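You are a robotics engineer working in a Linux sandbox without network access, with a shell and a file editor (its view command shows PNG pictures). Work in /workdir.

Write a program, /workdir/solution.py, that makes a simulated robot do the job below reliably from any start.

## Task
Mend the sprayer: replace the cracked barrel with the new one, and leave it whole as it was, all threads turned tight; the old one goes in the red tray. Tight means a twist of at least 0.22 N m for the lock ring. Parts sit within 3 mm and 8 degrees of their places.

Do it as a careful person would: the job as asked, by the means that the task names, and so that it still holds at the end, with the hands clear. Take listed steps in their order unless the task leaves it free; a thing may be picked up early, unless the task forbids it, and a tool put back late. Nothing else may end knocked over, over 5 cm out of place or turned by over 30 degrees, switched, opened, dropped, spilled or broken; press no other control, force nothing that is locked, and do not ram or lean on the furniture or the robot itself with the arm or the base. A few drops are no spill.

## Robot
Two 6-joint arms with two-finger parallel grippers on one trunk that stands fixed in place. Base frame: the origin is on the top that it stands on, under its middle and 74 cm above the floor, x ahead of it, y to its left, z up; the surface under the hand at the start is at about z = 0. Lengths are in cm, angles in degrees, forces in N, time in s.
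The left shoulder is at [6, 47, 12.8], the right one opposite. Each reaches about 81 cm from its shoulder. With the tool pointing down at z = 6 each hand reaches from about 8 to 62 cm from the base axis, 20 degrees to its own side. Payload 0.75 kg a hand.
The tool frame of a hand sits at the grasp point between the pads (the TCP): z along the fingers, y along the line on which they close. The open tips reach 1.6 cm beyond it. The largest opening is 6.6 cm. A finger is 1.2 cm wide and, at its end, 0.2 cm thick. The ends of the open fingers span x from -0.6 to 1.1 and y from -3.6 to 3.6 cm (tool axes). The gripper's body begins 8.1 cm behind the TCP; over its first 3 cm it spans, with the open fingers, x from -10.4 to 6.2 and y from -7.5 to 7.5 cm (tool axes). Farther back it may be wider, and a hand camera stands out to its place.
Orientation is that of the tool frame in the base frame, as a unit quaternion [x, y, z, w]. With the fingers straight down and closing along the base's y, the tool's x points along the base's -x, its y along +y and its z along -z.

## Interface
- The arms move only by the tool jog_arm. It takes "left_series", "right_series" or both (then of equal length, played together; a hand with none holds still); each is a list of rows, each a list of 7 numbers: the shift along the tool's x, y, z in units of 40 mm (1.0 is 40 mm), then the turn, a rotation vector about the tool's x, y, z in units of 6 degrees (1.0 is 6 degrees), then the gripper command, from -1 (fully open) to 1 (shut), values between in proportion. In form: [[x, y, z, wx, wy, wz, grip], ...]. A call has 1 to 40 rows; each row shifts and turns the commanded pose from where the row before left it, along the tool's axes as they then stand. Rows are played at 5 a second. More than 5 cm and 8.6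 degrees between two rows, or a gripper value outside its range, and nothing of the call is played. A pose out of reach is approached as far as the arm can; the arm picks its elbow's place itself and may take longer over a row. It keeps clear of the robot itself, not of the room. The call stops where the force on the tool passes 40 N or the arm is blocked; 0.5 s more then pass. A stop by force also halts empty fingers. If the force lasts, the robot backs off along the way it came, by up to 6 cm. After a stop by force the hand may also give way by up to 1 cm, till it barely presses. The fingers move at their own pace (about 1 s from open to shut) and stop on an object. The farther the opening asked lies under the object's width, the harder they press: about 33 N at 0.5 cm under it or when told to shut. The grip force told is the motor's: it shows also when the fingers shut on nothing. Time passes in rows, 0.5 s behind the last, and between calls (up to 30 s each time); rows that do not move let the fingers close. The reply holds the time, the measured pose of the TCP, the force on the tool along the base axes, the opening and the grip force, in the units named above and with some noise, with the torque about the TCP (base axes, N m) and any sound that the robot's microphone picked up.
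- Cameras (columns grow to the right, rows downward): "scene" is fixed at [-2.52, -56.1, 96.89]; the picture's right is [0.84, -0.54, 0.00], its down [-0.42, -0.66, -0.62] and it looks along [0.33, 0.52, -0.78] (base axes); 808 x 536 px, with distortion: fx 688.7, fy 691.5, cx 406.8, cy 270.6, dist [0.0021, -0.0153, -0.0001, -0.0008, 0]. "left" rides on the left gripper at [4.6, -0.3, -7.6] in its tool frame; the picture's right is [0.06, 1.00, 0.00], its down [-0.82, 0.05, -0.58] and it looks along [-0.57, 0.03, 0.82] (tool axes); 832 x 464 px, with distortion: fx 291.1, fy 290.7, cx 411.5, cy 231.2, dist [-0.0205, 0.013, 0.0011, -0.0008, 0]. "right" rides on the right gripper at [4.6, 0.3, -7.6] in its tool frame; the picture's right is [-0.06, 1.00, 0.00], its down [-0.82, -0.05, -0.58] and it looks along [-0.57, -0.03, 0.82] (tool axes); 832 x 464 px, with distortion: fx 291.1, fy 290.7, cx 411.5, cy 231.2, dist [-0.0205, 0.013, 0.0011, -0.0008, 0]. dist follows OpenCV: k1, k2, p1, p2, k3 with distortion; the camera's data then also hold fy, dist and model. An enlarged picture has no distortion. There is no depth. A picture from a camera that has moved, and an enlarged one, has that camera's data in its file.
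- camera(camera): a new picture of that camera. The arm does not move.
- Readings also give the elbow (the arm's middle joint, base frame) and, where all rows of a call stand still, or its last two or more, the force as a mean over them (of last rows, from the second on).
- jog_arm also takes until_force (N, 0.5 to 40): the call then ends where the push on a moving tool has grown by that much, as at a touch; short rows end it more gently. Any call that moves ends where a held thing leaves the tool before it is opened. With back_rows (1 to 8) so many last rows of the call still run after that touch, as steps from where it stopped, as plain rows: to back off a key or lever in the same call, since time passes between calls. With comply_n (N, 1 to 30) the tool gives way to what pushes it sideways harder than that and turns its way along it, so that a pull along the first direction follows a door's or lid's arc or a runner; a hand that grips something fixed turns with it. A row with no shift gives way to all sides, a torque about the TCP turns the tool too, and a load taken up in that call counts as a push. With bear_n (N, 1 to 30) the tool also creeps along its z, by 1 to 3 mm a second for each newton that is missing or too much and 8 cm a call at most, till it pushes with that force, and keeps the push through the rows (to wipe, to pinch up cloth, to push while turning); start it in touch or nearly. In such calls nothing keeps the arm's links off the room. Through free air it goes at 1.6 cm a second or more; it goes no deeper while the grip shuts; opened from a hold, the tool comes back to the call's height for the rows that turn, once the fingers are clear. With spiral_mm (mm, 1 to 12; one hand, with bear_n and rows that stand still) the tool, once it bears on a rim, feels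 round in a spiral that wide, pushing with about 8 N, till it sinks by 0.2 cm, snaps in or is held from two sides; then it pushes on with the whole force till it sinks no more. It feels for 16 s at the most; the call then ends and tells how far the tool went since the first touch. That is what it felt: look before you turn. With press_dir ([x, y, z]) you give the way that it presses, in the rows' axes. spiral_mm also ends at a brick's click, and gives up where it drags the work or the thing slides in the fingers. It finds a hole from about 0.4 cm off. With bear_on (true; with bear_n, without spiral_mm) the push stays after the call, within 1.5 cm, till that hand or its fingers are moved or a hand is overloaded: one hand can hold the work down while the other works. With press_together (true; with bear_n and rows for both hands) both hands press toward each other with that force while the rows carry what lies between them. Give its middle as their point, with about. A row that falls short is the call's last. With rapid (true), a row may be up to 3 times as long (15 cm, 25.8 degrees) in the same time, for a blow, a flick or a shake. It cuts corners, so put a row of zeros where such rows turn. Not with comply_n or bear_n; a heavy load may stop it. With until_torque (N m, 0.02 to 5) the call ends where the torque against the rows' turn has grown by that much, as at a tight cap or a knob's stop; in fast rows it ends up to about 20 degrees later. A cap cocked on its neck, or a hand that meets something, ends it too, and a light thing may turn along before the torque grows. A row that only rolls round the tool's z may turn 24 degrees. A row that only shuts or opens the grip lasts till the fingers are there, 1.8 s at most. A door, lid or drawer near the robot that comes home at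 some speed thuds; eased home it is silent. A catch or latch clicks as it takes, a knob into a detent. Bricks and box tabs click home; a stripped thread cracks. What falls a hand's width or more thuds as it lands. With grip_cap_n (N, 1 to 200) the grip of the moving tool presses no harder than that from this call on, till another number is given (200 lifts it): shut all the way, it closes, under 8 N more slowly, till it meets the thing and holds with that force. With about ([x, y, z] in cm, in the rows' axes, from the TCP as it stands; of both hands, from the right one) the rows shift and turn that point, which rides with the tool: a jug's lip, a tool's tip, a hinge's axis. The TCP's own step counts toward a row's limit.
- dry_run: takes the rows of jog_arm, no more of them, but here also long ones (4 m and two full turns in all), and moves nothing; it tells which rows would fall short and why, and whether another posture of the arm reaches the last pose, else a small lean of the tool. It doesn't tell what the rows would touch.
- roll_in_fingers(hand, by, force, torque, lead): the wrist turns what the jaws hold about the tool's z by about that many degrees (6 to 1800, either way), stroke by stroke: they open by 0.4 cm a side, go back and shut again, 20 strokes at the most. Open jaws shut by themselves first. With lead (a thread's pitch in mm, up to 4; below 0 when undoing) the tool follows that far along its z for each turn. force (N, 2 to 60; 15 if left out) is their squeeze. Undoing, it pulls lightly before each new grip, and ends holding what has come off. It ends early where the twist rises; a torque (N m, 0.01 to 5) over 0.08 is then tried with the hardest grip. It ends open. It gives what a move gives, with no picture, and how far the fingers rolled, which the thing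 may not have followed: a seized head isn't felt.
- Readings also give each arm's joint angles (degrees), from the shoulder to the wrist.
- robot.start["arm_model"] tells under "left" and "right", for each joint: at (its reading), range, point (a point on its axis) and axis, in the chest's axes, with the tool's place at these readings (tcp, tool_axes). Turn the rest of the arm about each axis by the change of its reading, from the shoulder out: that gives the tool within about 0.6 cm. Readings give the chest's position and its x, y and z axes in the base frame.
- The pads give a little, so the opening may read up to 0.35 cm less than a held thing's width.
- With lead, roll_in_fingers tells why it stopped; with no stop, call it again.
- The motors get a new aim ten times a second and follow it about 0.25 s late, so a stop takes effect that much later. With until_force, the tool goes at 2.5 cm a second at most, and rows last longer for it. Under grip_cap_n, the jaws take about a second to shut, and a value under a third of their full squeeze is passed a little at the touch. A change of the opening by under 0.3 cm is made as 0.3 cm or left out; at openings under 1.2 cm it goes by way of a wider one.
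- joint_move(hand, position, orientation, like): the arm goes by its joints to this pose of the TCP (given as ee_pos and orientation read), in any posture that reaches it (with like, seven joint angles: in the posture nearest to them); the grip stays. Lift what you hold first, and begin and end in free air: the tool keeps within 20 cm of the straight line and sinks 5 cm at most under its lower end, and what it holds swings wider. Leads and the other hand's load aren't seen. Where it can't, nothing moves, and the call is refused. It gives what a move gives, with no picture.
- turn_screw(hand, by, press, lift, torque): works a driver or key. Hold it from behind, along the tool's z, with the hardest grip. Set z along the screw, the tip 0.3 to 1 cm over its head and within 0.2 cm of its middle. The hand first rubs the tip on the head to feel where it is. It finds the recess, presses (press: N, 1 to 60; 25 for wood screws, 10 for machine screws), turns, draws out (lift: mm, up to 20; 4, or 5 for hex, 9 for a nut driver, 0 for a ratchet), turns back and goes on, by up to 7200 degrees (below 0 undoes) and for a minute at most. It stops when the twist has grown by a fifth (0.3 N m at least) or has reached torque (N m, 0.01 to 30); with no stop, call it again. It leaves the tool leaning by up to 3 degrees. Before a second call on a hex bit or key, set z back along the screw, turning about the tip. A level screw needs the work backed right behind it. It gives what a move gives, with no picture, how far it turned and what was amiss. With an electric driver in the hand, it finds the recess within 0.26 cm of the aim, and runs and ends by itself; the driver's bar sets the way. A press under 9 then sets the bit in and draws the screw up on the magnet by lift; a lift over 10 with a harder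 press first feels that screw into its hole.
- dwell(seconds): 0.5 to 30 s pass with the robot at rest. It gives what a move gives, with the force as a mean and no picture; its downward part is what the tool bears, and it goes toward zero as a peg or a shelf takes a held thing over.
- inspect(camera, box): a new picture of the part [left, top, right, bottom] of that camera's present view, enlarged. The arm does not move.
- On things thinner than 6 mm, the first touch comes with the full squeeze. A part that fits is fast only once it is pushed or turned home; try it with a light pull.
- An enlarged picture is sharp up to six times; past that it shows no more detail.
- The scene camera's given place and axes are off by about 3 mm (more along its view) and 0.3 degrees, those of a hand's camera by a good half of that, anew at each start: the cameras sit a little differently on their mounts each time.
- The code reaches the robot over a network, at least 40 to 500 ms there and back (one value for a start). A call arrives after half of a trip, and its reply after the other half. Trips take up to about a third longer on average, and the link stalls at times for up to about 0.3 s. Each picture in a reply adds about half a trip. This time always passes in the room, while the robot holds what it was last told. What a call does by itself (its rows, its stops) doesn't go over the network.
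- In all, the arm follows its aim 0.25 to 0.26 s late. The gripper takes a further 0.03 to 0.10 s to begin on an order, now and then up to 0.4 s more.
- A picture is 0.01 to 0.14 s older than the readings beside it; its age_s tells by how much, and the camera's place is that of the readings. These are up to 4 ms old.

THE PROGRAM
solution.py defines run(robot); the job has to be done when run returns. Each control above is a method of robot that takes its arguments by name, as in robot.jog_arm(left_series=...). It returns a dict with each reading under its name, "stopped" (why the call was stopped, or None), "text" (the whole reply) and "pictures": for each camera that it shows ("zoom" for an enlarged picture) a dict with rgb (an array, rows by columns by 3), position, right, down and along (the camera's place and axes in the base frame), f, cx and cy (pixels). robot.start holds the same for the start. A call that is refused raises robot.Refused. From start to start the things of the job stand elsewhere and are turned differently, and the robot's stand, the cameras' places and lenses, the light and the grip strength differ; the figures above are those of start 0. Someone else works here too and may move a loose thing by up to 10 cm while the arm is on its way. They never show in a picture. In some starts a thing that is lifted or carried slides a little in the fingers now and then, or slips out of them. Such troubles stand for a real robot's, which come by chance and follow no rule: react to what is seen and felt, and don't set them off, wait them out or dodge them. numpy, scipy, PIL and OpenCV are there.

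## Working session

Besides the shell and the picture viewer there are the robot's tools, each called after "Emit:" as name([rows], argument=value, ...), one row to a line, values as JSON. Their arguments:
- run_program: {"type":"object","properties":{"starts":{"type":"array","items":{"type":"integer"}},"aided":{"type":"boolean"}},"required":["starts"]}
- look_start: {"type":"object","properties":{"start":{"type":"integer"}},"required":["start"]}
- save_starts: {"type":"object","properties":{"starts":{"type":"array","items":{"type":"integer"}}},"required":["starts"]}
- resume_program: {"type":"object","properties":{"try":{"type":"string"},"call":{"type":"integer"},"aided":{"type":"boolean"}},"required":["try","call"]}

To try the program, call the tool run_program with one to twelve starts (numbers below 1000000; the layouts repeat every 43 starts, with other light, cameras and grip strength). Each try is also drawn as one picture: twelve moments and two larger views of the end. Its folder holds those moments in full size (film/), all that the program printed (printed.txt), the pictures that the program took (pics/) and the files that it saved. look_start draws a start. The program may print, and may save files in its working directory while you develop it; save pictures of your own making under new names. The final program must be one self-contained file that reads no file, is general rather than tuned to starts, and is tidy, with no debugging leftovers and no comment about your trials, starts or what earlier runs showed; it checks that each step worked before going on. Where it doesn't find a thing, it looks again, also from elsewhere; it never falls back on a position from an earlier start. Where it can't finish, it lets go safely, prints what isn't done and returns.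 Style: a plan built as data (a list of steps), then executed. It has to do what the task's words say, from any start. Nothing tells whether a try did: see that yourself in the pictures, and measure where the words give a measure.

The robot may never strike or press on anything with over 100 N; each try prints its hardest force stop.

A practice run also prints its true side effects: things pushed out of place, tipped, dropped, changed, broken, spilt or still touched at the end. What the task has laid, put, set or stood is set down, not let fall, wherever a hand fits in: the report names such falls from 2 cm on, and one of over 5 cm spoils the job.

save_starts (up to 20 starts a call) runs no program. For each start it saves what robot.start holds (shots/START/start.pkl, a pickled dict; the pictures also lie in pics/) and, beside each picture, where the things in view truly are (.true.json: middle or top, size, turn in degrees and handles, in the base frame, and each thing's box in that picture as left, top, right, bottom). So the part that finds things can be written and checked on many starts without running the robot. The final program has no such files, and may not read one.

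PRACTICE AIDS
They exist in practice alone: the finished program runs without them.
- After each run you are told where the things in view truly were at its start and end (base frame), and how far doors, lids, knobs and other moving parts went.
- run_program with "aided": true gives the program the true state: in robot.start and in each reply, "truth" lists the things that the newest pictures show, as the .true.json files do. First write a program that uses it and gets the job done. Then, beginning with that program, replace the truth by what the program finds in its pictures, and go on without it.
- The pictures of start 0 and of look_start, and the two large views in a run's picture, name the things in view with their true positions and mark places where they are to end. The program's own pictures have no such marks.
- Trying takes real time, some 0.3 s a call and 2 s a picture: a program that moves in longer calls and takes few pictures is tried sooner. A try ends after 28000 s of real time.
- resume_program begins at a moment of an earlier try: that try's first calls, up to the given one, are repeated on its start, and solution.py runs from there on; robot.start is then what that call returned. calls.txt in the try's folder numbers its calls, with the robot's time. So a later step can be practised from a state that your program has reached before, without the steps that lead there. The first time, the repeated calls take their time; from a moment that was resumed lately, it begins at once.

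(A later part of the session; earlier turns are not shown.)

```bash
cd /workdir; cut -c1-170 runs/016_start0/printed.txt | head -330
```

```text
  0    0.0  mounts [ 0.23  0.11 -0.18] [ 0.    0.04 -0.11]
  0    0.0  === STEP 0 look over the table real 0 s
  0    0.0  go_home L
  1    2.9   travel L <[29. 47. 33.] y180 t180.0> off [ 0.32  0.12 -0.11] 0.6 q [  1. -20.  91.  -1. 110.   0.]
  1    2.9  go_home R
  2    2.9   hunt sprayer q0.92 s1.00 <[30.69  7.44 -0.14] y-76 t0.3> 8.4s
  2    2.9  locate sprayer q0.92 s1.00 [30.71  7.37  7.76] y-75.7 t0.3 TRUE [31.4, 7.7, 7.9] y-76 t0
  2    2.9   hunt red tray q0.98 s0.74 <[36.73 30.06 -0.68] y59 t4.0> 0.7s
  2    2.9  locate red tray q0.98 s0.74 [36.79 30.11  0.52] y58.7 t4.0 TRUE [37.3, 30.0, 1.2] y-123 t0
  2    2.9   hunt new barrel q0.74 s1.00 <[ 23.07 -10.97  -0.23] y-0 t1.6> 0.6s
  2    2.9  locate new barrel q0.74 s1.00 [ 22.98 -11.09   5.07] y-0.0 t1.6 TRUE [23.5, -10.9, 5.3] y38 t0
  2    2.9  find sprayer [R]
  2    2.9   go_home L
  3   14.2   travel R <[23.25 -8.89 27.  ] y-114 t180.0> off [-0.07 -0.18 -0.43] 1.1 q [ 66.  13.  66.  -1. 102.   0.]
  4   14.2   locate sprayer q0.93 s1.00 [32.17  7.68  7.83] y-76.6 t1.2 TRUE [31.4, 7.7, 7.9] y-76 t0
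  4   14.2   errors R [ 0.06 -0.15 -0.02  1.04  0.27 -0.68]
  4   14.2  find sprayer [L]
  4   14.2   go_home R
  5   19.2    travel R <[ 29. -47.  33.] y180 t180.0> off [ 0.49  0.08 -0.37] 0.9 q [ -1. -21.  92.   1. 109.  -0.]
  6   22.4   travel L <[24.61 18.18 27.  ] y123 t180.0> off [-0.21  0.3  -0.25] 1.1 q [-58.  -3.  86.   0.  98.  -1.]
  7   22.4   locate sprayer q0.96 s1.00 [30.59  7.26  7.67] y-79.8 t0.2 TRUE [31.4, 7.7, 7.9] y-76 t0
  7   22.4   errors L [ 0.12 -0.16 -0.13 -0.13  0.16 -3.56]
  7   22.4  find red tray [L]
  7   22.4   go_home R
  8   26.1   travel L <[26.27 35.88 21.  ] y151 t180.0> off [ 0.34 -0.53 -0.03] 0.6 q [-29. -23. 116.  -0.  87.   0.]
  9   26.1   locate red tray q0.94 s1.00 [37.45 29.72  1.17] y56.5 t2.5 TRUE [37.3, 30.0, 1.2] y-123 t0
  9   26.1  find new barrel
  9   26.1   go_home L
 10   29.8    travel L <[29. 47. 33.] y180 t180.0> off [-0.44  0.1  -0.26] 0.7 q [  1. -22.  93.  -1. 109.   0.]
 11   33.0   travel R <[ 17.85 -21.94  21.  ] y-115 t180.0> off [ 0.04 -0.13  0.3 ] 0.8 q [ 65. -16. 109.  -0.  86.   1.]
 12   33.0   locate new barrel q0.76 s1.00 [ 23.64 -10.12   4.56] y-0.0 t0.2 TRUE [23.5, -10.9, 5.3] y38 t0
done: look over the table
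 13   33.0  === STEP 1 choose a place to work real 35 s
 13   33.0  work place <[34. 17.  0.] y-76 t0.0> back 44.95000321222832
done: choose a place to work
 13   33.0  === STEP 2 bring the new barrel within reach real 35 s
 13   33.0  bring new barrel
 13   33.0   pick_up R new barrel <[ 23.64 -10.12  -0.74] y-0 t0.0> <[ 0.15  0.   10.9 ] y180 t180.0>
 13   33.0    go_home L
 14   39.1    travel R <[ 23.79 -10.12  17.16] y180 t180.0> off [-0.31 -0.12 -0.38] 0.7 q [65. 10. 88. -0. 82. 64.]
 15   39.1     hunt new barrel q0.58 s1.00 <[ 23.22 -10.7   -0.41] y0 t0.5> 0.6s
 15   39.1    locate new barrel q0.58 s1.00 [ 23.26 -10.73   4.85] y-0.0 t0.5 TRUE [23.5, -10.9, 5.3] y38 t0
 17   44.0    settle R 1 calls off [0.07 0.02 0.01] 0.4
 18   44.0     hunt new barrel q0.53 s1.00 <[ 23.22 -10.69  -0.29] y-0 t0.5> 0.7s
 18   44.0    locate new barrel q0.54 s1.00 [ 23.25 -10.73   4.99] y-0.0 t0.5 TRUE [23.5, -10.9, 5.3] y38 t0
 20   48.8    settle R 1 calls off [-0.05  0.01  0.1 ] 0.3
 21   50.6    shut R [200] None [ 23.34 -10.75  10.57] w2.81 F[-1.7 -4.1  2.8] tw-0.01 q6 64.3
 22   52.8   park R 0
 22   52.8    go_home L
 23   57.3    travel R <[14.    5.15 15.9 ] y-90 t180.0> off [ 0.13 -0.05  1.22] 1.2 q [81. 36. 47. -0. 96. -8.]
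 24   57.3    hold q0.66 s0.88 foot [ 0.09 -0.08 10.83] axis [ -0.12  -0.24 -57.3 ] mid [14.29  5.13 11.59] TRUE [14.6, 4.9, 11.8] y128 t1
 24   57.3    set_down R <[14.  5.  0.] y90 t0.0>
 25   60.3     settle R 1 calls off [0.08 0.16 0.43] 0.4
 26   64.7     bear R [3.00 3.50] 1.90 [13.87  5.39 10.56] w2.81 F[0.2 3.9 7.4] tw-0.01 q6 -8.6
 27   67.4     bear R [3.00 1.92] 0.00 [13.87  5.38 10.56] w2.81 F[-1.8 -8.8  1.4] tw0.03 q6 -8.6
 28   69.5     open R [5.75] None [13.86  5.35 10.57] w5.72 F[-1.8 -9.4 -3.5] tw0.04 q6 -8.6
done: bring the new barrel within reach
 29   71.9  === STEP 3 slide the sprayer there and steady it real 64 s
 29   71.9  hold_sprayer
 29   71.9   go_home L
 30   71.9   work place <[34. 17.  0.] y-76 t0.0> back 44.95000321222832
 30   71.9   go_home L
 33   82.6   travel R <[35.06 -7.55 11.13] y-76 t105.0> off [-0.24 -0.07  0.55] 0.9 q [ 32.  24. 109. -90. -67.  49.]
 34   82.6   locate sprayer q0.85 s0.80 [30.98  8.07  8.09] y-75.6 t0.4 TRUE [31.4, 7.7, 7.9] y-76 t0
 34   82.6   errors R [ 0.04 -0.1  -0.08  0.87  0.38 -0.94]
 36   87.7   settle R 1 calls off [ 0.02 -0.03  0.03] 0.2
 37   89.7   shut R [200] None [33.4 -0.5  9.4] w1.48 F[-4.2 -4.1  3.5] tw-0.00 q6 48.0
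 37   89.7   slide <[34. 17.  0.] y-76 t0.0>
 40   96.5   open R [5.00] None [36.4   8.37  9.39] w5.00 F[1.2 0.7 0.9] tw0.04 q6 62.3
 41   99.2   travel L <[25.79 25.79 27.  ] y133 t180.0> off [0.07 0.09 0.1 ] 0.4 q [-47. -13.  96.   0.  97.  -0.]
 42   99.2   locate sprayer q0.68 s0.98 [33.39 16.03  7.88] y-73.2 t0.3 TRUE [33.4, 16.1, 7.9] y-67 t0
 42   99.2   errors L [ 0.12 -0.16 -0.12 -0.2   0.03 -3.57]
 43  103.6   shut R [15] None [36.39  8.36  9.38] w1.44 F[0.4 1.6 0.8] tw0.03 q6 62.1
done: slide the sprayer there and steady it
 43  103.6  === STEP 4 take off the dosing cup real 101 s
 43  103.6  draw_out dosing cup
 43  103.6   hold_sprayer
 43  103.6   reach_for dosing cup
 44  105.7    travel L <[33.48 15.94 26.2 ] y133 t180.0> off [-0.01  0.25 -0.45] 0.6 q [-48.  12.  69.   0. 100.  -1.]
 45  105.7    locate sprayer q0.90 s0.89 [33.49 16.03  7.82] y-67.7 t0.1 TRUE [33.4, 16.1, 7.9] y-67 t0
 47  108.5    locate sprayer q0.90 s0.89 [33.48 16.02  7.83] y-67.6 t0.1 TRUE [33.4, 16.1, 7.9] y-67 t0
 49  113.0    settle L 1 calls off [ 0.02  0.03 -0.1 ] 0.2
 50  115.8   shut L [10] None [33.53 16.06 19.02] w4.67 F[ 4.2 -3.6 -0.5] tw0.01 q6 -1.4
 51  118.2  park L
 52  122.3   travel L <[16.07 20.87  7.7 ] y120 t180.0> off [ 0.41 -0.39  0.92] 1.4 q [-69.  -8. 127.   1.  59.  -9.]
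 53  122.3   hold q1.00 s0.64 foot [0.15 0.07 2.6 ] axis [  0.7   -0.02 -57.3 ] mid [16.47 20.66  8.08] TRUE [16.4, 20.6, 8.1] y-81 t1
 53  122.3   set_down L <[16. 21.  0.] y-60 t0.0>
 54  125.3    settle L 1 calls off [ 0.03  0.03 -0.12] 0.5
 55  130.2    bear L [3.00 3.50] 1.25 [16.02 20.73  2.42] w4.65 F[ 1.3 -2.3  3.3] tw0.03 q6 -8.9
 56  133.7    bear L [3.00 2.46] 0.00 [16.01 20.73  2.42] w4.65 F[ 1.2 -2.   6.1] tw0.05 q6 -8.9
 57  135.2    open L [6.60] None [16.01 20.77  2.36] w6.55 F[1.  0.9 1.5] tw0.05 q6 -8.9
done: take off the dosing cup
 58  137.7  === STEP 5 take out the plunger real 183 s
 58  137.7  draw_out plunger
 58  137.7   hold_sprayer
 58  137.7   reach_for plunger
 59  140.7    travel L <[33.54 16.01 25.5 ] y133 t179.9> off [-0.08  0.06  0.53] 0.9 q [-48.  11.  70.  -1.  99.  -1.]
 60  140.7    locate sprayer q0.89 s0.90 [33.49 16.02  7.86] y-67.7 t0.1 TRUE [33.4, 16.1, 7.9] y-67 t0
 62  143.8    locate sprayer q0.85 s0.89 [33.48 16.03  7.84] y-67.7 t0.2 TRUE [33.4, 16.1, 7.9] y-67 t0
 67  152.3    settle L 4 calls off [0.01 0.02 0.1 ] 0.2
 68  154.2   shut L [200] None [33.59 16.02 19.79] w2.70 F[ 5.7 -6.5  1.1] tw0.06 q6 -1.5
 69  157.3  park L
 70  162.3   travel L <[34.15 47.   13.75] y180 t180.0> off [ 0.1  -0.22  0.3 ] 0.9 q [  0. -12. 120.  -1.  71.   0.]
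 71  162.3   hold q1.00 s0.71 foot [ 0.1  -0.06  9.1 ] axis [  0.36   0.53 -57.3 ] mid [34.17 46.71  9.45] TRUE [34.0, 46.8, 9.6] y-20 t1
 71  162.3   set_down L <[34. 47.  0.] y0 t0.0>
 72  165.2    settle L 1 calls off [ 0.05 -0.07 -0.03] 0.7
 73  169.7    bear L [3.00 3.50] 1.38 [34.22 46.93  8.88] w2.70 F[ 3.  -0.1  3.6] tw0.01 q6 -0.4
 74  173.0    bear L [3.00 2.35] 0.00 [34.22 46.93  8.88] w2.70 F[ 1.1  0.4 11.5] tw0.03 q6 -0.4
 75  174.8    open L [5.68] None [34.18 46.89  8.71] w5.68 F[-1.8 -0.2  2.4] tw0.07 q6 -1.1
done: take out the plunger
 76  177.2  === STEP 6 unscrew the lock ring real 261 s
 76  177.2  hold_sprayer
 76  177.2  reach_for lock ring -135.00
 77  183.4   travel L <[33.25 16.14 23.5 ] y-2 t179.8> off [0.03 0.15 0.37] 1.4 q [-49.  10.  75.   2.  95. 133.]
 78  183.4   locate sprayer q0.83 s0.93 [33.68 15.85  7.82] y-67.4 t0.7 TRUE [33.5, 16.0, 7.9] y-67 t0
 80  186.3   locate sprayer q0.83 s0.84 [33.69 15.88  7.83] y-67.4 t0.6 TRUE [33.5, 16.0, 7.9] y-67 t0
 83  192.2   settle L 2 calls off [ 0.03  0.07 -0.08] 0.1
 83  192.2  stroke -1
 84  193.5   open L [] None [33.43 16.13 16.46] w6.59 F[ 2.1 -1.8  3.5] tw0.01 q6 133.5
 85  194.8   roll L [1.47] False [33.42 16.13 16.38] w6.59 F[-1.4  1.   2.4] tw0.09 q6 134.7
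 86  196.0   settle L 1 calls off [ 0.02  0.07 -0.22] 0.6
 87  198.1   shut L [200] None [33.37 16.14 16.35] w5.36 F[-1.9  0.7  0.9] tw-0.02 q6 133.9
 88  201.1  roll L [-30 3.00] False [33.14 15.91 16.38] w5.36 F[ 3.7 -4.9  7. ] tw-0.08 q6 104.3
 90  206.9  roll L [-239.23 14.00] False [33.11 16.05 16.55] w5.36 F[-2.4  2.2  2.6] tw-0.09 q6 -134.9
 90  206.9  stroke -1
 91  208.3   open L [] None [33.16 16.08 16.56] w6.55 F[-3.1  5.1 -1. ] tw0.01 q6 -135.3
 92  212.1   roll L [270.27] False [33.27 16.08 16.55] w6.55 F[-0.9 -0.1  0.3] tw0.05 q6 134.4
 94  214.5   settle L 2 calls off [ 0.   -0.02  0.06] 0.3
 95  216.7   shut L [200] None [33.38 16.03 17.03] w5.28 F[-2.3  2.8  0.3] tw-0.06 q6 133.4
 97  223.1  roll L [-268.43 14.00] False [33.24 15.67 17.23] w5.28 F[-1.9  0.2 -2.8] tw-0.02 q6 -134.7
 97  223.1  stroke -1
 98  224.5   open L [] None [33.33 15.91 17.27] w6.57 F[-5.9  5.6 -4.2] tw0.01 q6 -134.9
 99  228.3   roll L [269.87] False [33.46 15.9  17.31] w6.57 F[-3.1  2.4 -1.4] tw0.02 q6 134.4
105  235.7   settle L 6 calls off [ 0.32 -0.09  0.23] 0.9
106  237.4   shut L [200] None [33.73 15.96 17.25] w5.24 F[-0.5  0.6  0.8] tw-0.02 q6 133.6
108  243.6  roll L [-268.63 14.00] False [33.34 15.42 17.45] w5.22 F[ 0.  -1.8 -1.7] tw-0.03 q6 -134.6
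109  245.0  open L [] None [33.52 15.62 17.46] w6.59 F[ 3.  -4.2  2.4] tw0.02 q6 -135.4
done: unscrew the lock ring
110  247.2  === STEP 7 take off the lock ring real 402 s
110  247.2  draw_out lock ring
110  247.2   hold_sprayer
110  247.2   reach_for lock ring
111  252.3    travel L <[33.66 15.94 23.5 ] y133 t179.4> off [0.04 0.15 0.46] 0.5 q [-48.  10.  74.   0.  94.  -1.]
112  252.3    locate sprayer q0.81 s0.89 [33.44 15.65  7.85] y-65.3 t0.3 TRUE [33.4, 15.7, 7.9] y-65 t0
114  255.4    locate sprayer q0.79 s0.89 [33.43 15.67  7.83] y-65.3 t0.3 TRUE [33.4, 15.7, 7.9] y-65 t0
116  260.0    settle L 1 calls off [-0.02 -0.04  0.01] 0.3
117  261.8   shut L [200] None [33.42 15.62 17.07] w5.38 F[-1.5  2.2  2. ] tw0.00 q6 -1.7
118  264.0  park L
119  270.6   travel L <[30.13 59.08  7.05] y-150 t180.0> off [ 0.27 -0.6  -0.28] 1.6 q [ 26.  -7. 131.  -2.  57.  -3.]
120  270.6   hold q0.86 s0.82 foot [ 0.14 -0.06  1.9 ] axis [  1.01  -0.39 -57.29] mid [30.29 58.32  6.17] TRUE [30.2, 58.4, 6.2] y94 t1
120  270.6   set_down L <[30. 59.  0.] y30 t0.0>
121  273.4    settle L 1 calls off [0.11 0.13 0.35] 1.1
122  277.9    bear L [3.00 3.50] 1.53 [30.21 59.36  1.91] w5.38 F[ 0.9  0.6 11.7] tw0.09 q6 -2.2
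123  281.2    bear L [3.00 2.22] -0.00 [30.2  59.36  1.91] w5.38 F[ 0.  -0.1  7.5] tw0.08 q6 -1.9
124  282.6    open L [6.60] None [30.16 59.35  1.83] w6.57 F[0.7 1.  2.7] tw-0.00 q6 -1.9
done: take off the lock ring
125  284.9  === STEP 8 put the cracked barrel in the red tray real 472 s
125  284.9  draw_out cracked barrel
125  284.9   hold_sprayer
125  284.9   reach_for cracked barrel
126  289.1    travel L <[33.45 15.69 23.5 ] y133 t179.7> off [-0.01  0.22 -0.39] 1.8 q [-49.  11.  75.   2.  94.  -2.]
127  289.1    locate sprayer q0.82 s0.90 [33.24 15.74  7.8 ] y-65.1 t0.3 TRUE [33.2, 15.8, 7.9] y-64 t0
129  292.3    locate sprayer q0.82 s0.90 [33.26 15.74  7.82] y-65.0 t0.2 TRUE [33.2, 15.8, 7.9] y-64 t0
131  296.4    settle L 1 calls off [-0.05 -0.02 -0.19] 0.1
132  298.4   shut L [200] None [33.27 15.72 17.82] w2.77 F[ 2.  -3.2  0.8] tw-0.03 q6 -1.9
134  306.8  travel L <[37.53 29.84 18.27] y-123 t180.0> off [ 0.15 -0.17  0.48] 0.9 q [-28.   0.  97.  -1.  82. -85.]
135  306.8  locate red tray q0.98 s0.85 [37.36 29.71  1.29] y56.6 t0.5 TRUE [37.3, 30.0, 1.2] y-123 t0
135  306.8  hold q0.90 s0.90 foot [ 0.17 -0.04 10.59] axis [  0.78  -0.   -57.29] mid [37.62 29.37 13.47] TRUE [37.6, 29.5, 13.5] y42 t1
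135  306.8  set_down L <[37.36 29.71  0.37] y57 t0.0>
136  310.5   settle L 1 calls off [0.09 0.03 0.06] 0.3
137  314.8   bear L [3.00 3.50] 1.26 [37.65 30.04 10.96] w2.77 F[ 1.7 -0.5  5.2] tw-0.03 q6 -84.2
138  318.3   bear L [3.00 2.45] -0.00 [37.64 30.05 10.96] w2.77 F[ 2.1 -0.7  4.8] tw0.01 q6 -84.2
139  319.9   open L [5.75] None [37.58 30.09 10.84] w5.78 F[ 2.4 -1.3  3.4] tw-0.04 q6 -84.2
done: put the cracked barrel in the red tray
140  322.3  === STEP 9 put in the new barrel real 525 s
140  322.3  bring new barrel
140  322.3  hold_sprayer
140  322.3  pick_up L new barrel <[14.04  5.38 -0.27] y-75 t0.0> <[ 0.15  0.   10.9 ] y180 t180.0>
141  327.8   travel L <[14.08  5.24 17.63] y105 t180.0> off [ 0.27 -0.09  0.82] 1.8 q [-79.  13.  81.   2.  85.  -5.]
142  327.8   locate new barrel q0.81 s1.00 [14.46  5.04  4.98] y-74.9 t0.2 TRUE [14.4, 5.1, 5.3] y129 t0
144  332.1   settle L 1 calls off [ 0.03 -0.05  0.05] 0.2
145  332.1   locate new barrel q0.73 s1.00 [14.5   5.07  5.04] y-74.9 t0.1 TRUE [14.4, 5.1, 5.3] y129 t0
147  336.3   settle L 1 calls off [ 0.02 -0.02  0.15] 0.1
148  338.2   shut L [200] None [14.55  4.96 10.62] w2.83 F[-0.3  1.5  4.1] tw-0.01 q6 -3.6
149  340.4  insert new barrel 7.30
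150  344.9   travel L <[33.26 15.71 29.62] y133 t179.8> off [0.32 0.12 0.29] 1.4 q [-48.  14.  58.  -1. 108.  -2.]
151  344.9   locate sprayer q0.99 s0.60 [33.09 15.71  7.86] y-64.8 t0.2 TRUE [33.0, 15.8, 7.9] y-64 t0
151  344.9   hold q0.59 s0.90 foot [ 0.08 -0.   10.9 ] axis [  0.    0.4 -57.3] mid [33.47 15.82 24.31] TRUE [33.4, 15.9, 24.4] y154 t1
152  347.6   settle L 1 calls off [ 0.06 -0.08  0.03] 0.3
153  347.6   locate sprayer q0.98 s0.60 [33.06 15.74  7.85] y-64.8 t0.3 TRUE [33.0, 15.8, 7.9] y-64 t0
153  347.6   hold q0.60 s0.90 foot [ 0.16 -0.02 10.87] axis [ -0.17   0.24 -57.3 ] mid [32.99 15.8  22.71] TRUE [32.9, 15.8, 22.9] y154 t0
159  356.7   settle L 6 calls off [-0.06 -0.28  0.16] 0.7
160  361.8   bear L [4.00 4.00] 2.29 [33.14 15.55 25.2 ] w2.79 F[ 4.8 -5.2  8.4] tw0.03 q6 -2.6
161  366.9   bear L [4.00 4.00] -0.00 [33.12 15.58 25.2 ] w2.79 F[ 5.8 -7.2 16.5] tw0.10 q6 -2.7
163  369.1   locate sprayer q0.97 s0.60 [32.91 15.87  7.86] y-65.2 t0.4 TRUE [32.9, 16.0, 7.9] y-65 t0
163  369.1   hold q0.57 s0.90 foot [ 0.46  0.06 10.84] axis [ -2.13   0.15 -57.26] mid [32.8  16.21 23.32] TRUE [32.7, 16.3, 23.5] y152 t3
167  375.5   settle L 4 calls off [-0.02  0.02  0.26] 0.5
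168  375.5   locate sprayer q0.97 s0.59 [32.95 15.86  7.84] y-65.2 t0.2 TRUE [32.9, 15.9, 7.9] y-65 t0
168  375.5   hold q0.61 s0.90 foot [ 0.39  0.08 10.82] axis [ -2.18  -0.16 -57.26] mid [32.86 16.   22.94] TRUE [32.8, 16.1, 23.1] y153 t1
173  383.1   settle L 5 calls off [-0.07  0.03  0.09] 0.4
174  388.1   bear L [4.00 4.00] 2.13 [32.85 15.94 25.23] w2.79 F[ 5.7 -7.   7. ] tw0.00 q6 -2.4
175  393.2   bear L [4.00 4.00] 0.01 [32.81 15.99 25.22] w2.79 F[ 5.1 -5.8 16.2] tw0.07 q6 -2.6
177  395.5   locate sprayer q0.97 s0.60 [32.91 15.87  7.84] y-65.0 t0.2 TRUE [32.8, 16.0, 7.9] y-65 t0
177  395.5   hold q0.57 s0.90 foot [ 0.5   0.12 10.86] axis [ -2.53  -0.31 -57.24] mid [32.56 16.26 23.09] TRUE [32.5, 16.3, 23.2] y151 t1
183  404.3   settle L 6 calls off [ 0.1  -0.1   0.47] 0.9
184  404.3   locate sprayer q0.97 s0.60 [32.87 15.89  7.81] y-65.0 t0.0 TRUE [32.9, 15.9, 7.9] y-65 t0
184  404.3   hold q0.62 s0.91 foot [ 0.66  0.12 11.06] axis [ -3.06  -0.27 -57.22] mid [32.9  15.91 22.9 ] TRUE [32.9, 16.0, 23.0] y151 t0
190  413.7   settle L 6 calls off [ 0.03 -0.13  0.16] 0.8
191  418.8   bear L [4.00 4.00] 4.76 [33.03 15.78 22.89] w2.77 F[  9.1 -11.6   5.1] tw0.01 q6 -2.1
192  423.8   bear L [4.00 4.00] 4.07 [33.09 15.79 18.82] w2.77 F[ 6.1 -5.   3.8] tw0.03 q6 -2.1
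193  426.7   bear L [4.00 1.96] 0.79 [33.09 15.79 18.03] w2.77 F[ 2.  -2.6  4.9] tw-0.00 q6 -2.0
194  429.2   bear L [4.00 1.46] -0.00 [33.09 15.79 18.03] w2.77 F[ 2.8 -3.3  9.7] tw0.00 q6 -2.0
195  430.9  open L [] None [33.01 15.76 17.82] w6.57 F[ 1.6 -1.6  3.9] tw0.01 q6 -2.2
197  433.1  locate sprayer q0.82 s0.90 [33.11 15.82  7.82] y-65.0 t0.5 TRUE [33.1, 15.8, 7.9] y-64 t0
done: put in the new barrel
197  433.1  === STEP 10 start the lock ring on its thread real 659 s
197  433.1  bring lock ring
197  433.1  hold_sprayer
197  433.1  pick_up L lock ring <[30.09 59.21  0.01] y30 t0.0> <[0.15 0.   2.05] y180 t180.0>
198  438.5   travel L <[30.22 59.29  9.06] y-150 t180.0> off [ 0.26 -0.47 -0.39] 1.7 q [ 27.  -9. 128.  -2.  62.  -2.]
199  438.5   locate lock ring q0.89 s1.00 [30.13 59.17  1.27] y30.1 t0.9 TRUE [30.0, 59.3, 1.3] y94 t0
201  442.6   settle L 1 calls off [-0.14  0.04 -0.11] 0.3
202  442.6   locate lock ring q0.88 s1.00 [30.09 59.24  1.33] y30.1 t0.2 TRUE [30.0, 59.3, 1.3] y94 t0
204  446.8   settle L 1 calls off [0.02 0.03 0.02] 0.2
205  448.9   shut L [200] None [30.18 59.33  2.02] w5.38 F[1.5 0.9 4. ] tw-0.03 q6 -3.2
206  451.1  insert lock ring 15.20 135.00
207  457.6   travel L <[33.07 15.96 22.87] y-92 t179.5> off [-0.15  0.14 -0.38] 2.1 q [ -50.   11.   77.    2.   94. -137.]
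208  457.6   locate sprayer q0.84 s0.48 [33.12 15.6   7.83] y-64.5 t0.3 TRUE [33.1, 15.8, 7.9] y-64 t0
208  457.6   hold q0.90 s0.71 foot [ 0.24 -0.08  1.96] axis [  1.07  -0.55 -57.29] mid [33.01 15.86 21.83] TRUE [32.9, 16.0, 21.8] y152 t4
210  461.8   settle L 2 calls off [-0.01  0.05  0.05] 0.3
211  461.8   locate sprayer q0.93 s0.46 [33.15 15.61  7.85] y-64.8 t0.4 TRUE [33.1, 15.8, 7.9] y-64 t0
211  461.8   hold q0.90 s0.67 foot [ 0.23 -0.05  1.94] axis [  1.83   0.31 -57.27] mid [32.98 15.68 20.8 ] TRUE [32.9, 15.8, 20.7] y152 t1
212  464.5   settle L 1 calls off [-0.01  0.04  0.01] 0.5
213  469.1   bear L [4.00 3.76] 3.29 [32.97 16.22 17.2 ] w5.38 F[ 6.7 -7.8  7.8] tw-0.02 q6 -135.7
214  471.7   bear L [4.00 1.70] -0.00 [32.97 16.21 17.2 ] w5.38 F[ 6.9 -6.7  9.2] tw-0.04 q6 -135.6
215  478.1  roll L [270 10.00] False [32.84 16.11 16.69] w5.38 F[ 3.6 -4.2  8.1] tw0.07 q6 133.8
done: start the lock ring on its thread
215  478.1  === STEP 11 turn the lock ring tight real 740 s
215  478.1  stroke 1
216  479.4   open L [] None [32.85 16.12 16.67] w6.57 F[-0.9  0.6  2.3] tw0.04 q6 133.9
217  483.2   roll L [-268.93] False [32.93 16.19 16.6 ] w6.57 F[ 0.9 -1.2  3.7] tw-0.04 q6 -134.5
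223  492.1   settle L 6 calls off [ 0.08 -0.24  0.62] 0.6
224  494.0   shut L [200] None [33.15 15.62 17.6 ] w5.30 F[ 0.1 -0.3  0.2] tw0.03 q6 -136.8
225  504.8  roll L [270 10.00] False [33.37 15.84 17.54] w5.30 F[-3.4  5.9 -0.1] tw0.05 q6 132.6
225  504.8  stroke 1
226  506.2   open L [] None [33.31 15.76 17.54] w6.59 F[-5.2  4.7 -2.6] tw0.01 q6 132.7
227  510.0   roll L [-267.73] False [33.26 15.63 17.65] w6.59 F[-0.7  0.5 -0.2] tw0.04 q6 -134.4
229  512.9   settle L 2 calls off [-0.   -0.06  0.15] 0.3
230  515.1   shut L [200] None [33.11 15.92 16.87] w5.30 F[ 2.3 -2.6  6.3] tw-0.01 q6 -137.1
231  518.9  roll L [30 3.00] False [33.11 15.93 16.85] w5.30 F[ 2.3 -1.9  4. ] tw0.05 q6 -107.5
232  521.9  roll L [30 3.00] False [33.1  15.93 16.82] w5.30 F[ 1.2 -0.1  3. ] tw0.08 q6 -77.9
233  524.9  roll L [30 3.00] False [33.09 15.92 16.77] w5.30 F[ 2.1 -1.2  3. ] tw0.07 q6 -47.8
234  527.9  roll L [30 3.00] False [33.05 15.9  16.74] w5.30 F[ 0.1 -0.1  0. ] tw0.07 q6 -17.6
235  530.9  roll L [30 3.00] False [33.03 15.88 16.71] w5.30 F[-3.2  3.6 -1. ] tw0.10 q6 12.2
236  534.0  roll L [30 3.00] False [33.01 15.87 16.68] w5.30 F[-3.   3.5 -0.1] tw0.07 q6 42.1
237  536.1     NOTE jog_arm ['stopped in row 5 (left hand): the torque grew by the amount asked; the commanded pose is now the measured one']
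237  536.1  roll L [30 3.00] True [33.22 16.06 16.69] w5.28 F[ 1.3 -1.2  0.6] tw-0.24 q6 52.3
238  537.2  roll L [1.00] False [33.22 16.06 16.69] w5.28 F[ 2.3 -1.   1.3] tw-0.07 q6 52.3
239  538.5  roll L [1.00] False [33.22 16.06 16.69] w5.28 F[ 1.6 -2.1  1.9] tw0.06 q6 52.3
240  539.7  roll L [1.00] False [33.23 16.06 16.69] w5.28 F[ 1.  -2.6  1.4] tw0.21 q6 52.5
241  541.0  roll L [1.00] False [33.25 16.09 16.68] w5.28 F[-0.3  0.1 -0.7] tw0.29 q6 53.0
242  542.2  roll L [1.00] False [33.33 16.19 16.67] w5.28 F[0.9 0.3 1.2] tw0.21 q6 54.5
243  543.5  roll L [1.00] False [33.38 16.23 16.67] w5.28 F[1.  1.5 0. ] tw0.24 q6 55.2
244  544.6  roll L [1.00] False [33.45 16.25 16.68] w5.28 F[ 1.9 -1.7  1.8] tw0.32 q6 56.1
245  545.9  roll L [1.00] False [33.48 16.28 16.68] w5.28 F[ 1.6 -1.6  1.7] tw0.30 q6 56.8
246  547.2  roll L [1.00] False [33.51 16.32 16.65] w5.26 F[ 0.9 -0.3  1.1] tw0.35 q6 57.7
247  548.4  roll L [1.00] False [33.55 16.36 16.65] w5.26 F[ 2.9 -0.1  0.9] tw0.37 q6 58.6
248  549.6  roll L [1.00] False [33.58 16.39 16.67] w5.24 F[1.5 0.5 0.5] tw0.43 q6 59.8
249  551.1  open L [] None [33.25 16.1  16.69] w6.55 F[-0.4 -1.3  0.4] tw-0.01 q6 62.2
251  553.4  locate sprayer q0.61 s0.82 [33.76 16.22  7.84] y-65.5 t0.3 TRUE [33.6, 16.3, 7.9] y-71 t0
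done: turn the lock ring tight
251  553.4  === STEP 12 put in the plunger real 908 s
251  553.4  bring plunger
251  553.4  hold_sprayer
251  553.4  pick_up L plunger <[34.1  46.9  -0.21] y0 t0.0> <[0.15 0.   8.75] y180 t180.0>
252  558.9   travel L <[34.25 46.91 15.54] y-180 t180.0> off [-0.14 -0.24  0.52] 1.8 q [  0. -14. 118.  -2.  75.   1.]
253  558.9   locate plunger q1.00 s1.00 [34.13 46.82  4.16] y0.2 t0.5 TRUE [33.9, 46.9, 4.5] y-20 t0
255  563.2   settle L 1 calls off [0.02 0.01 0.07] 0.3
256  563.2   locate plunger q0.98 s1.00 [34.07 46.89  4.33] y0.2 t0.7 TRUE [33.9, 46.9, 4.5] y-20 t0
258  567.3   settle L 1 calls off [ 0.03 -0.04  0.02] 0.2
259  569.1   shut L [200] None [34.23 46.88  8.46] w2.68 F[ 4.  -0.4  5.4] tw-0.06 q6 -0.1
260  571.3  insert plunger 10.90
261  576.5   travel L <[33.69 16.24 29.59] y133 t179.7> off [-0.28 -0.02  0.21] 1.5 q [-49.  13.  59.   2. 108.  -2.]
262  576.5   locate sprayer q0.91 s0.69 [33.66 16.17  7.87] y-71.2 t0.2 TRUE [33.6, 16.2, 7.9] y-71 t0
262  576.5   hold q0.94 s0.65 foot [0.15 0.09 8.51] axis [  0.42  -0.38 -57.3 ] mid [33.42 16.47 25.78] TRUE [33.4, 16.5, 25.9] y-67 t2
268  585.9   settle L 6 calls off [0.12 0.11 0.31] 0.6
269  585.9   locate sprayer q0.91 s0.68 [33.66 16.17  7.85] y-71.2 t0.3 TRUE [33.6, 16.2, 7.9] y-71 t0
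269  585.9   hold q0.89 s0.67 foot [0.18 0.05 8.54] axis [  0.26  -0.39 -57.3 ] mid [33.7  16.42 24.24] TRUE [33.7, 16.5, 24.4] y-67 t1
275  594.6   settle L 6 calls off [ 0.   -0.08  0.23] 0.4
276  599.8   bear L [4.00 4.00] 5.14 [33.91 16.01 22.18] w2.68 F[  9.1 -10.5   4.6] tw-0.01 q6 -1.2
277  604.0   bear L [4.00 3.37] 2.58 [33.89 16.04 19.6 ] w2.68 F[ 6.5 -7.1  8.8] tw0.01 q6 -1.2
278  606.7   bear L [4.00 1.75] 0.01 [33.86 16.06 19.59] w2.68 F[ 1.6 -2.4  4.6] tw0.01 q6 -1.2
279  608.5  open L [] None [33.82 15.97 19.52] w6.57 F[ 4.3 -4.9  4.1] tw-0.01 q6 -0.8
281  610.8  locate sprayer q0.87 s0.90 [33.74 16.14  7.86] y-71.3 t0.2 TRUE [33.7, 16.2, 7.9] y-71 t0
done: put in the plunger
281  610.8  === STEP 13 put on the dosing cup real 1020 s
281  610.8  bring dosing cup
281  610.8  hold_sprayer
281  610.8  pick_up L dosing cup <[15.99 20.92 -0.17] y-60 t0.0> <[0.15 0.   2.7 ] y180 t180.0>
282  614.6   travel L <[16.06 20.79  9.53] y120 t180.0> off [ 0.29 -0.24  0.21] 0.6 q [-69.  -8. 125.   0.  63. -10.]
283  614.6   locate dosing cup q1.00 s1.00 [15.96 20.82  2.  ] y-60.1 t0.7 TRUE [15.9, 20.8, 2.1] y-81 t0
285  619.0   settle L 1 calls off [-0.02  0.03  0.04] 0.4
286  619.0   locate dosing cup q1.00 s1.00 [15.98 20.85  1.97] y-60.1 t0.4 TRUE [15.9, 20.8, 2.1] y-81 t0
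288  623.6   settle L 1 calls off [ 0.03 -0.03  0.02] 0.2
289  626.2   shut L [10] None [16.09 20.73  2.59] w4.64 F[0.1 0.4 6.4] tw0.02 q6 -9.1
290  628.4  insert dosing cup 16.50
291  632.5   travel L <[33.74 16.17 25.56] y133 t179.8> off [0.02 0.07 0.52] 1.0 q [-48.  11.  70.  -1.  99.  -1.]
292  632.5   locate sprayer q0.95 s0.49 [33.79 16.12  7.85] y-71.1 t0.4 TRUE [33.7, 16.2, 7.9] y-71 t0
292  632.5   hold q0.91 s0.63 foot [0.06 0.08 2.63] axis [  0.22  -0.3  -57.3 ] mid [33.77 16.32 25.5 ] TRUE [33.7, 16.3, 25.5] y-67 t1
298  642.1   settle L 6 calls off [-0.03 -0.33  0.3 ] 0.5
299  642.1   locate sprayer q0.94 s0.51 [33.81 16.16  7.87] y-71.1 t0.4 TRUE [33.7, 16.2, 7.9] y-71 t0
299  642.1   hold q1.00 s0.64 foot [0.04 0.12 2.66] axis [  0.8   -0.47 -57.29] mid [33.71 16.04 23.77] TRUE [33.7, 16.0, 23.8] y-67 t1
301  646.0   settle L 2 calls off [0.05 0.03 0.05] 0.4
302  651.1   bear L [4.00 4.00] 4.14 [33.74 16.31 19.13] w4.64 F[ 6.  -6.7  6.3] tw0.00 q6 -0.6
303  653.8   bear L [4.00 1.63] 0.04 [33.77 16.29 19.09] w4.64 F[ 6.5 -6.2  6.2] tw-0.05 q6 -0.5
304  655.4  open L [] None [33.79 16.29 19.09] w6.59 F[ 2.4 -1.1  1.8] tw-0.00 q6 -0.6
306  657.6  locate sprayer q0.92 s0.91 [33.76 16.13  7.85] y-71.1 t0.6 TRUE [33.7, 16.2, 7.9] y-71 t0
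done: put on the dosing cup
306  657.6  === STEP 14 slide the sprayer back real 1129 s
306  657.6  go_home L
307  662.0   travel L <[29. 47. 33.] y180 t180.0> off [ 0.15 -0.01  0.02] 1.0 q [  1. -21.  91.  -1. 109.   0.]
307  662.0  hold_sprayer
308  663.4  shut R [200] None [36.08  8.55  9.37] w1.31 F[-6.7 -4.2  1.1] tw-0.03 q6 62.4
308  663.4  slide <[30.99  8.17  0.06] y-76 t0.0>
311  670.2  open R [5.00] None [33.28  0.51  9.23] w5.02 F[ 0.2  0.2 -0.5] tw-0.07 q6 49.5
done: slide the sprayer back
312  673.0  === STEP 15 take the hands clear real 1160 s
312  673.0  go_home L
312  673.0  go_home R
314  680.1   travel R <[ 29. -47.  33.] y180 t180.0> off [ 0.23 -0.01  0.1 ] 1.4 q [  0. -20.  90.  -0. 111.   0.]
```

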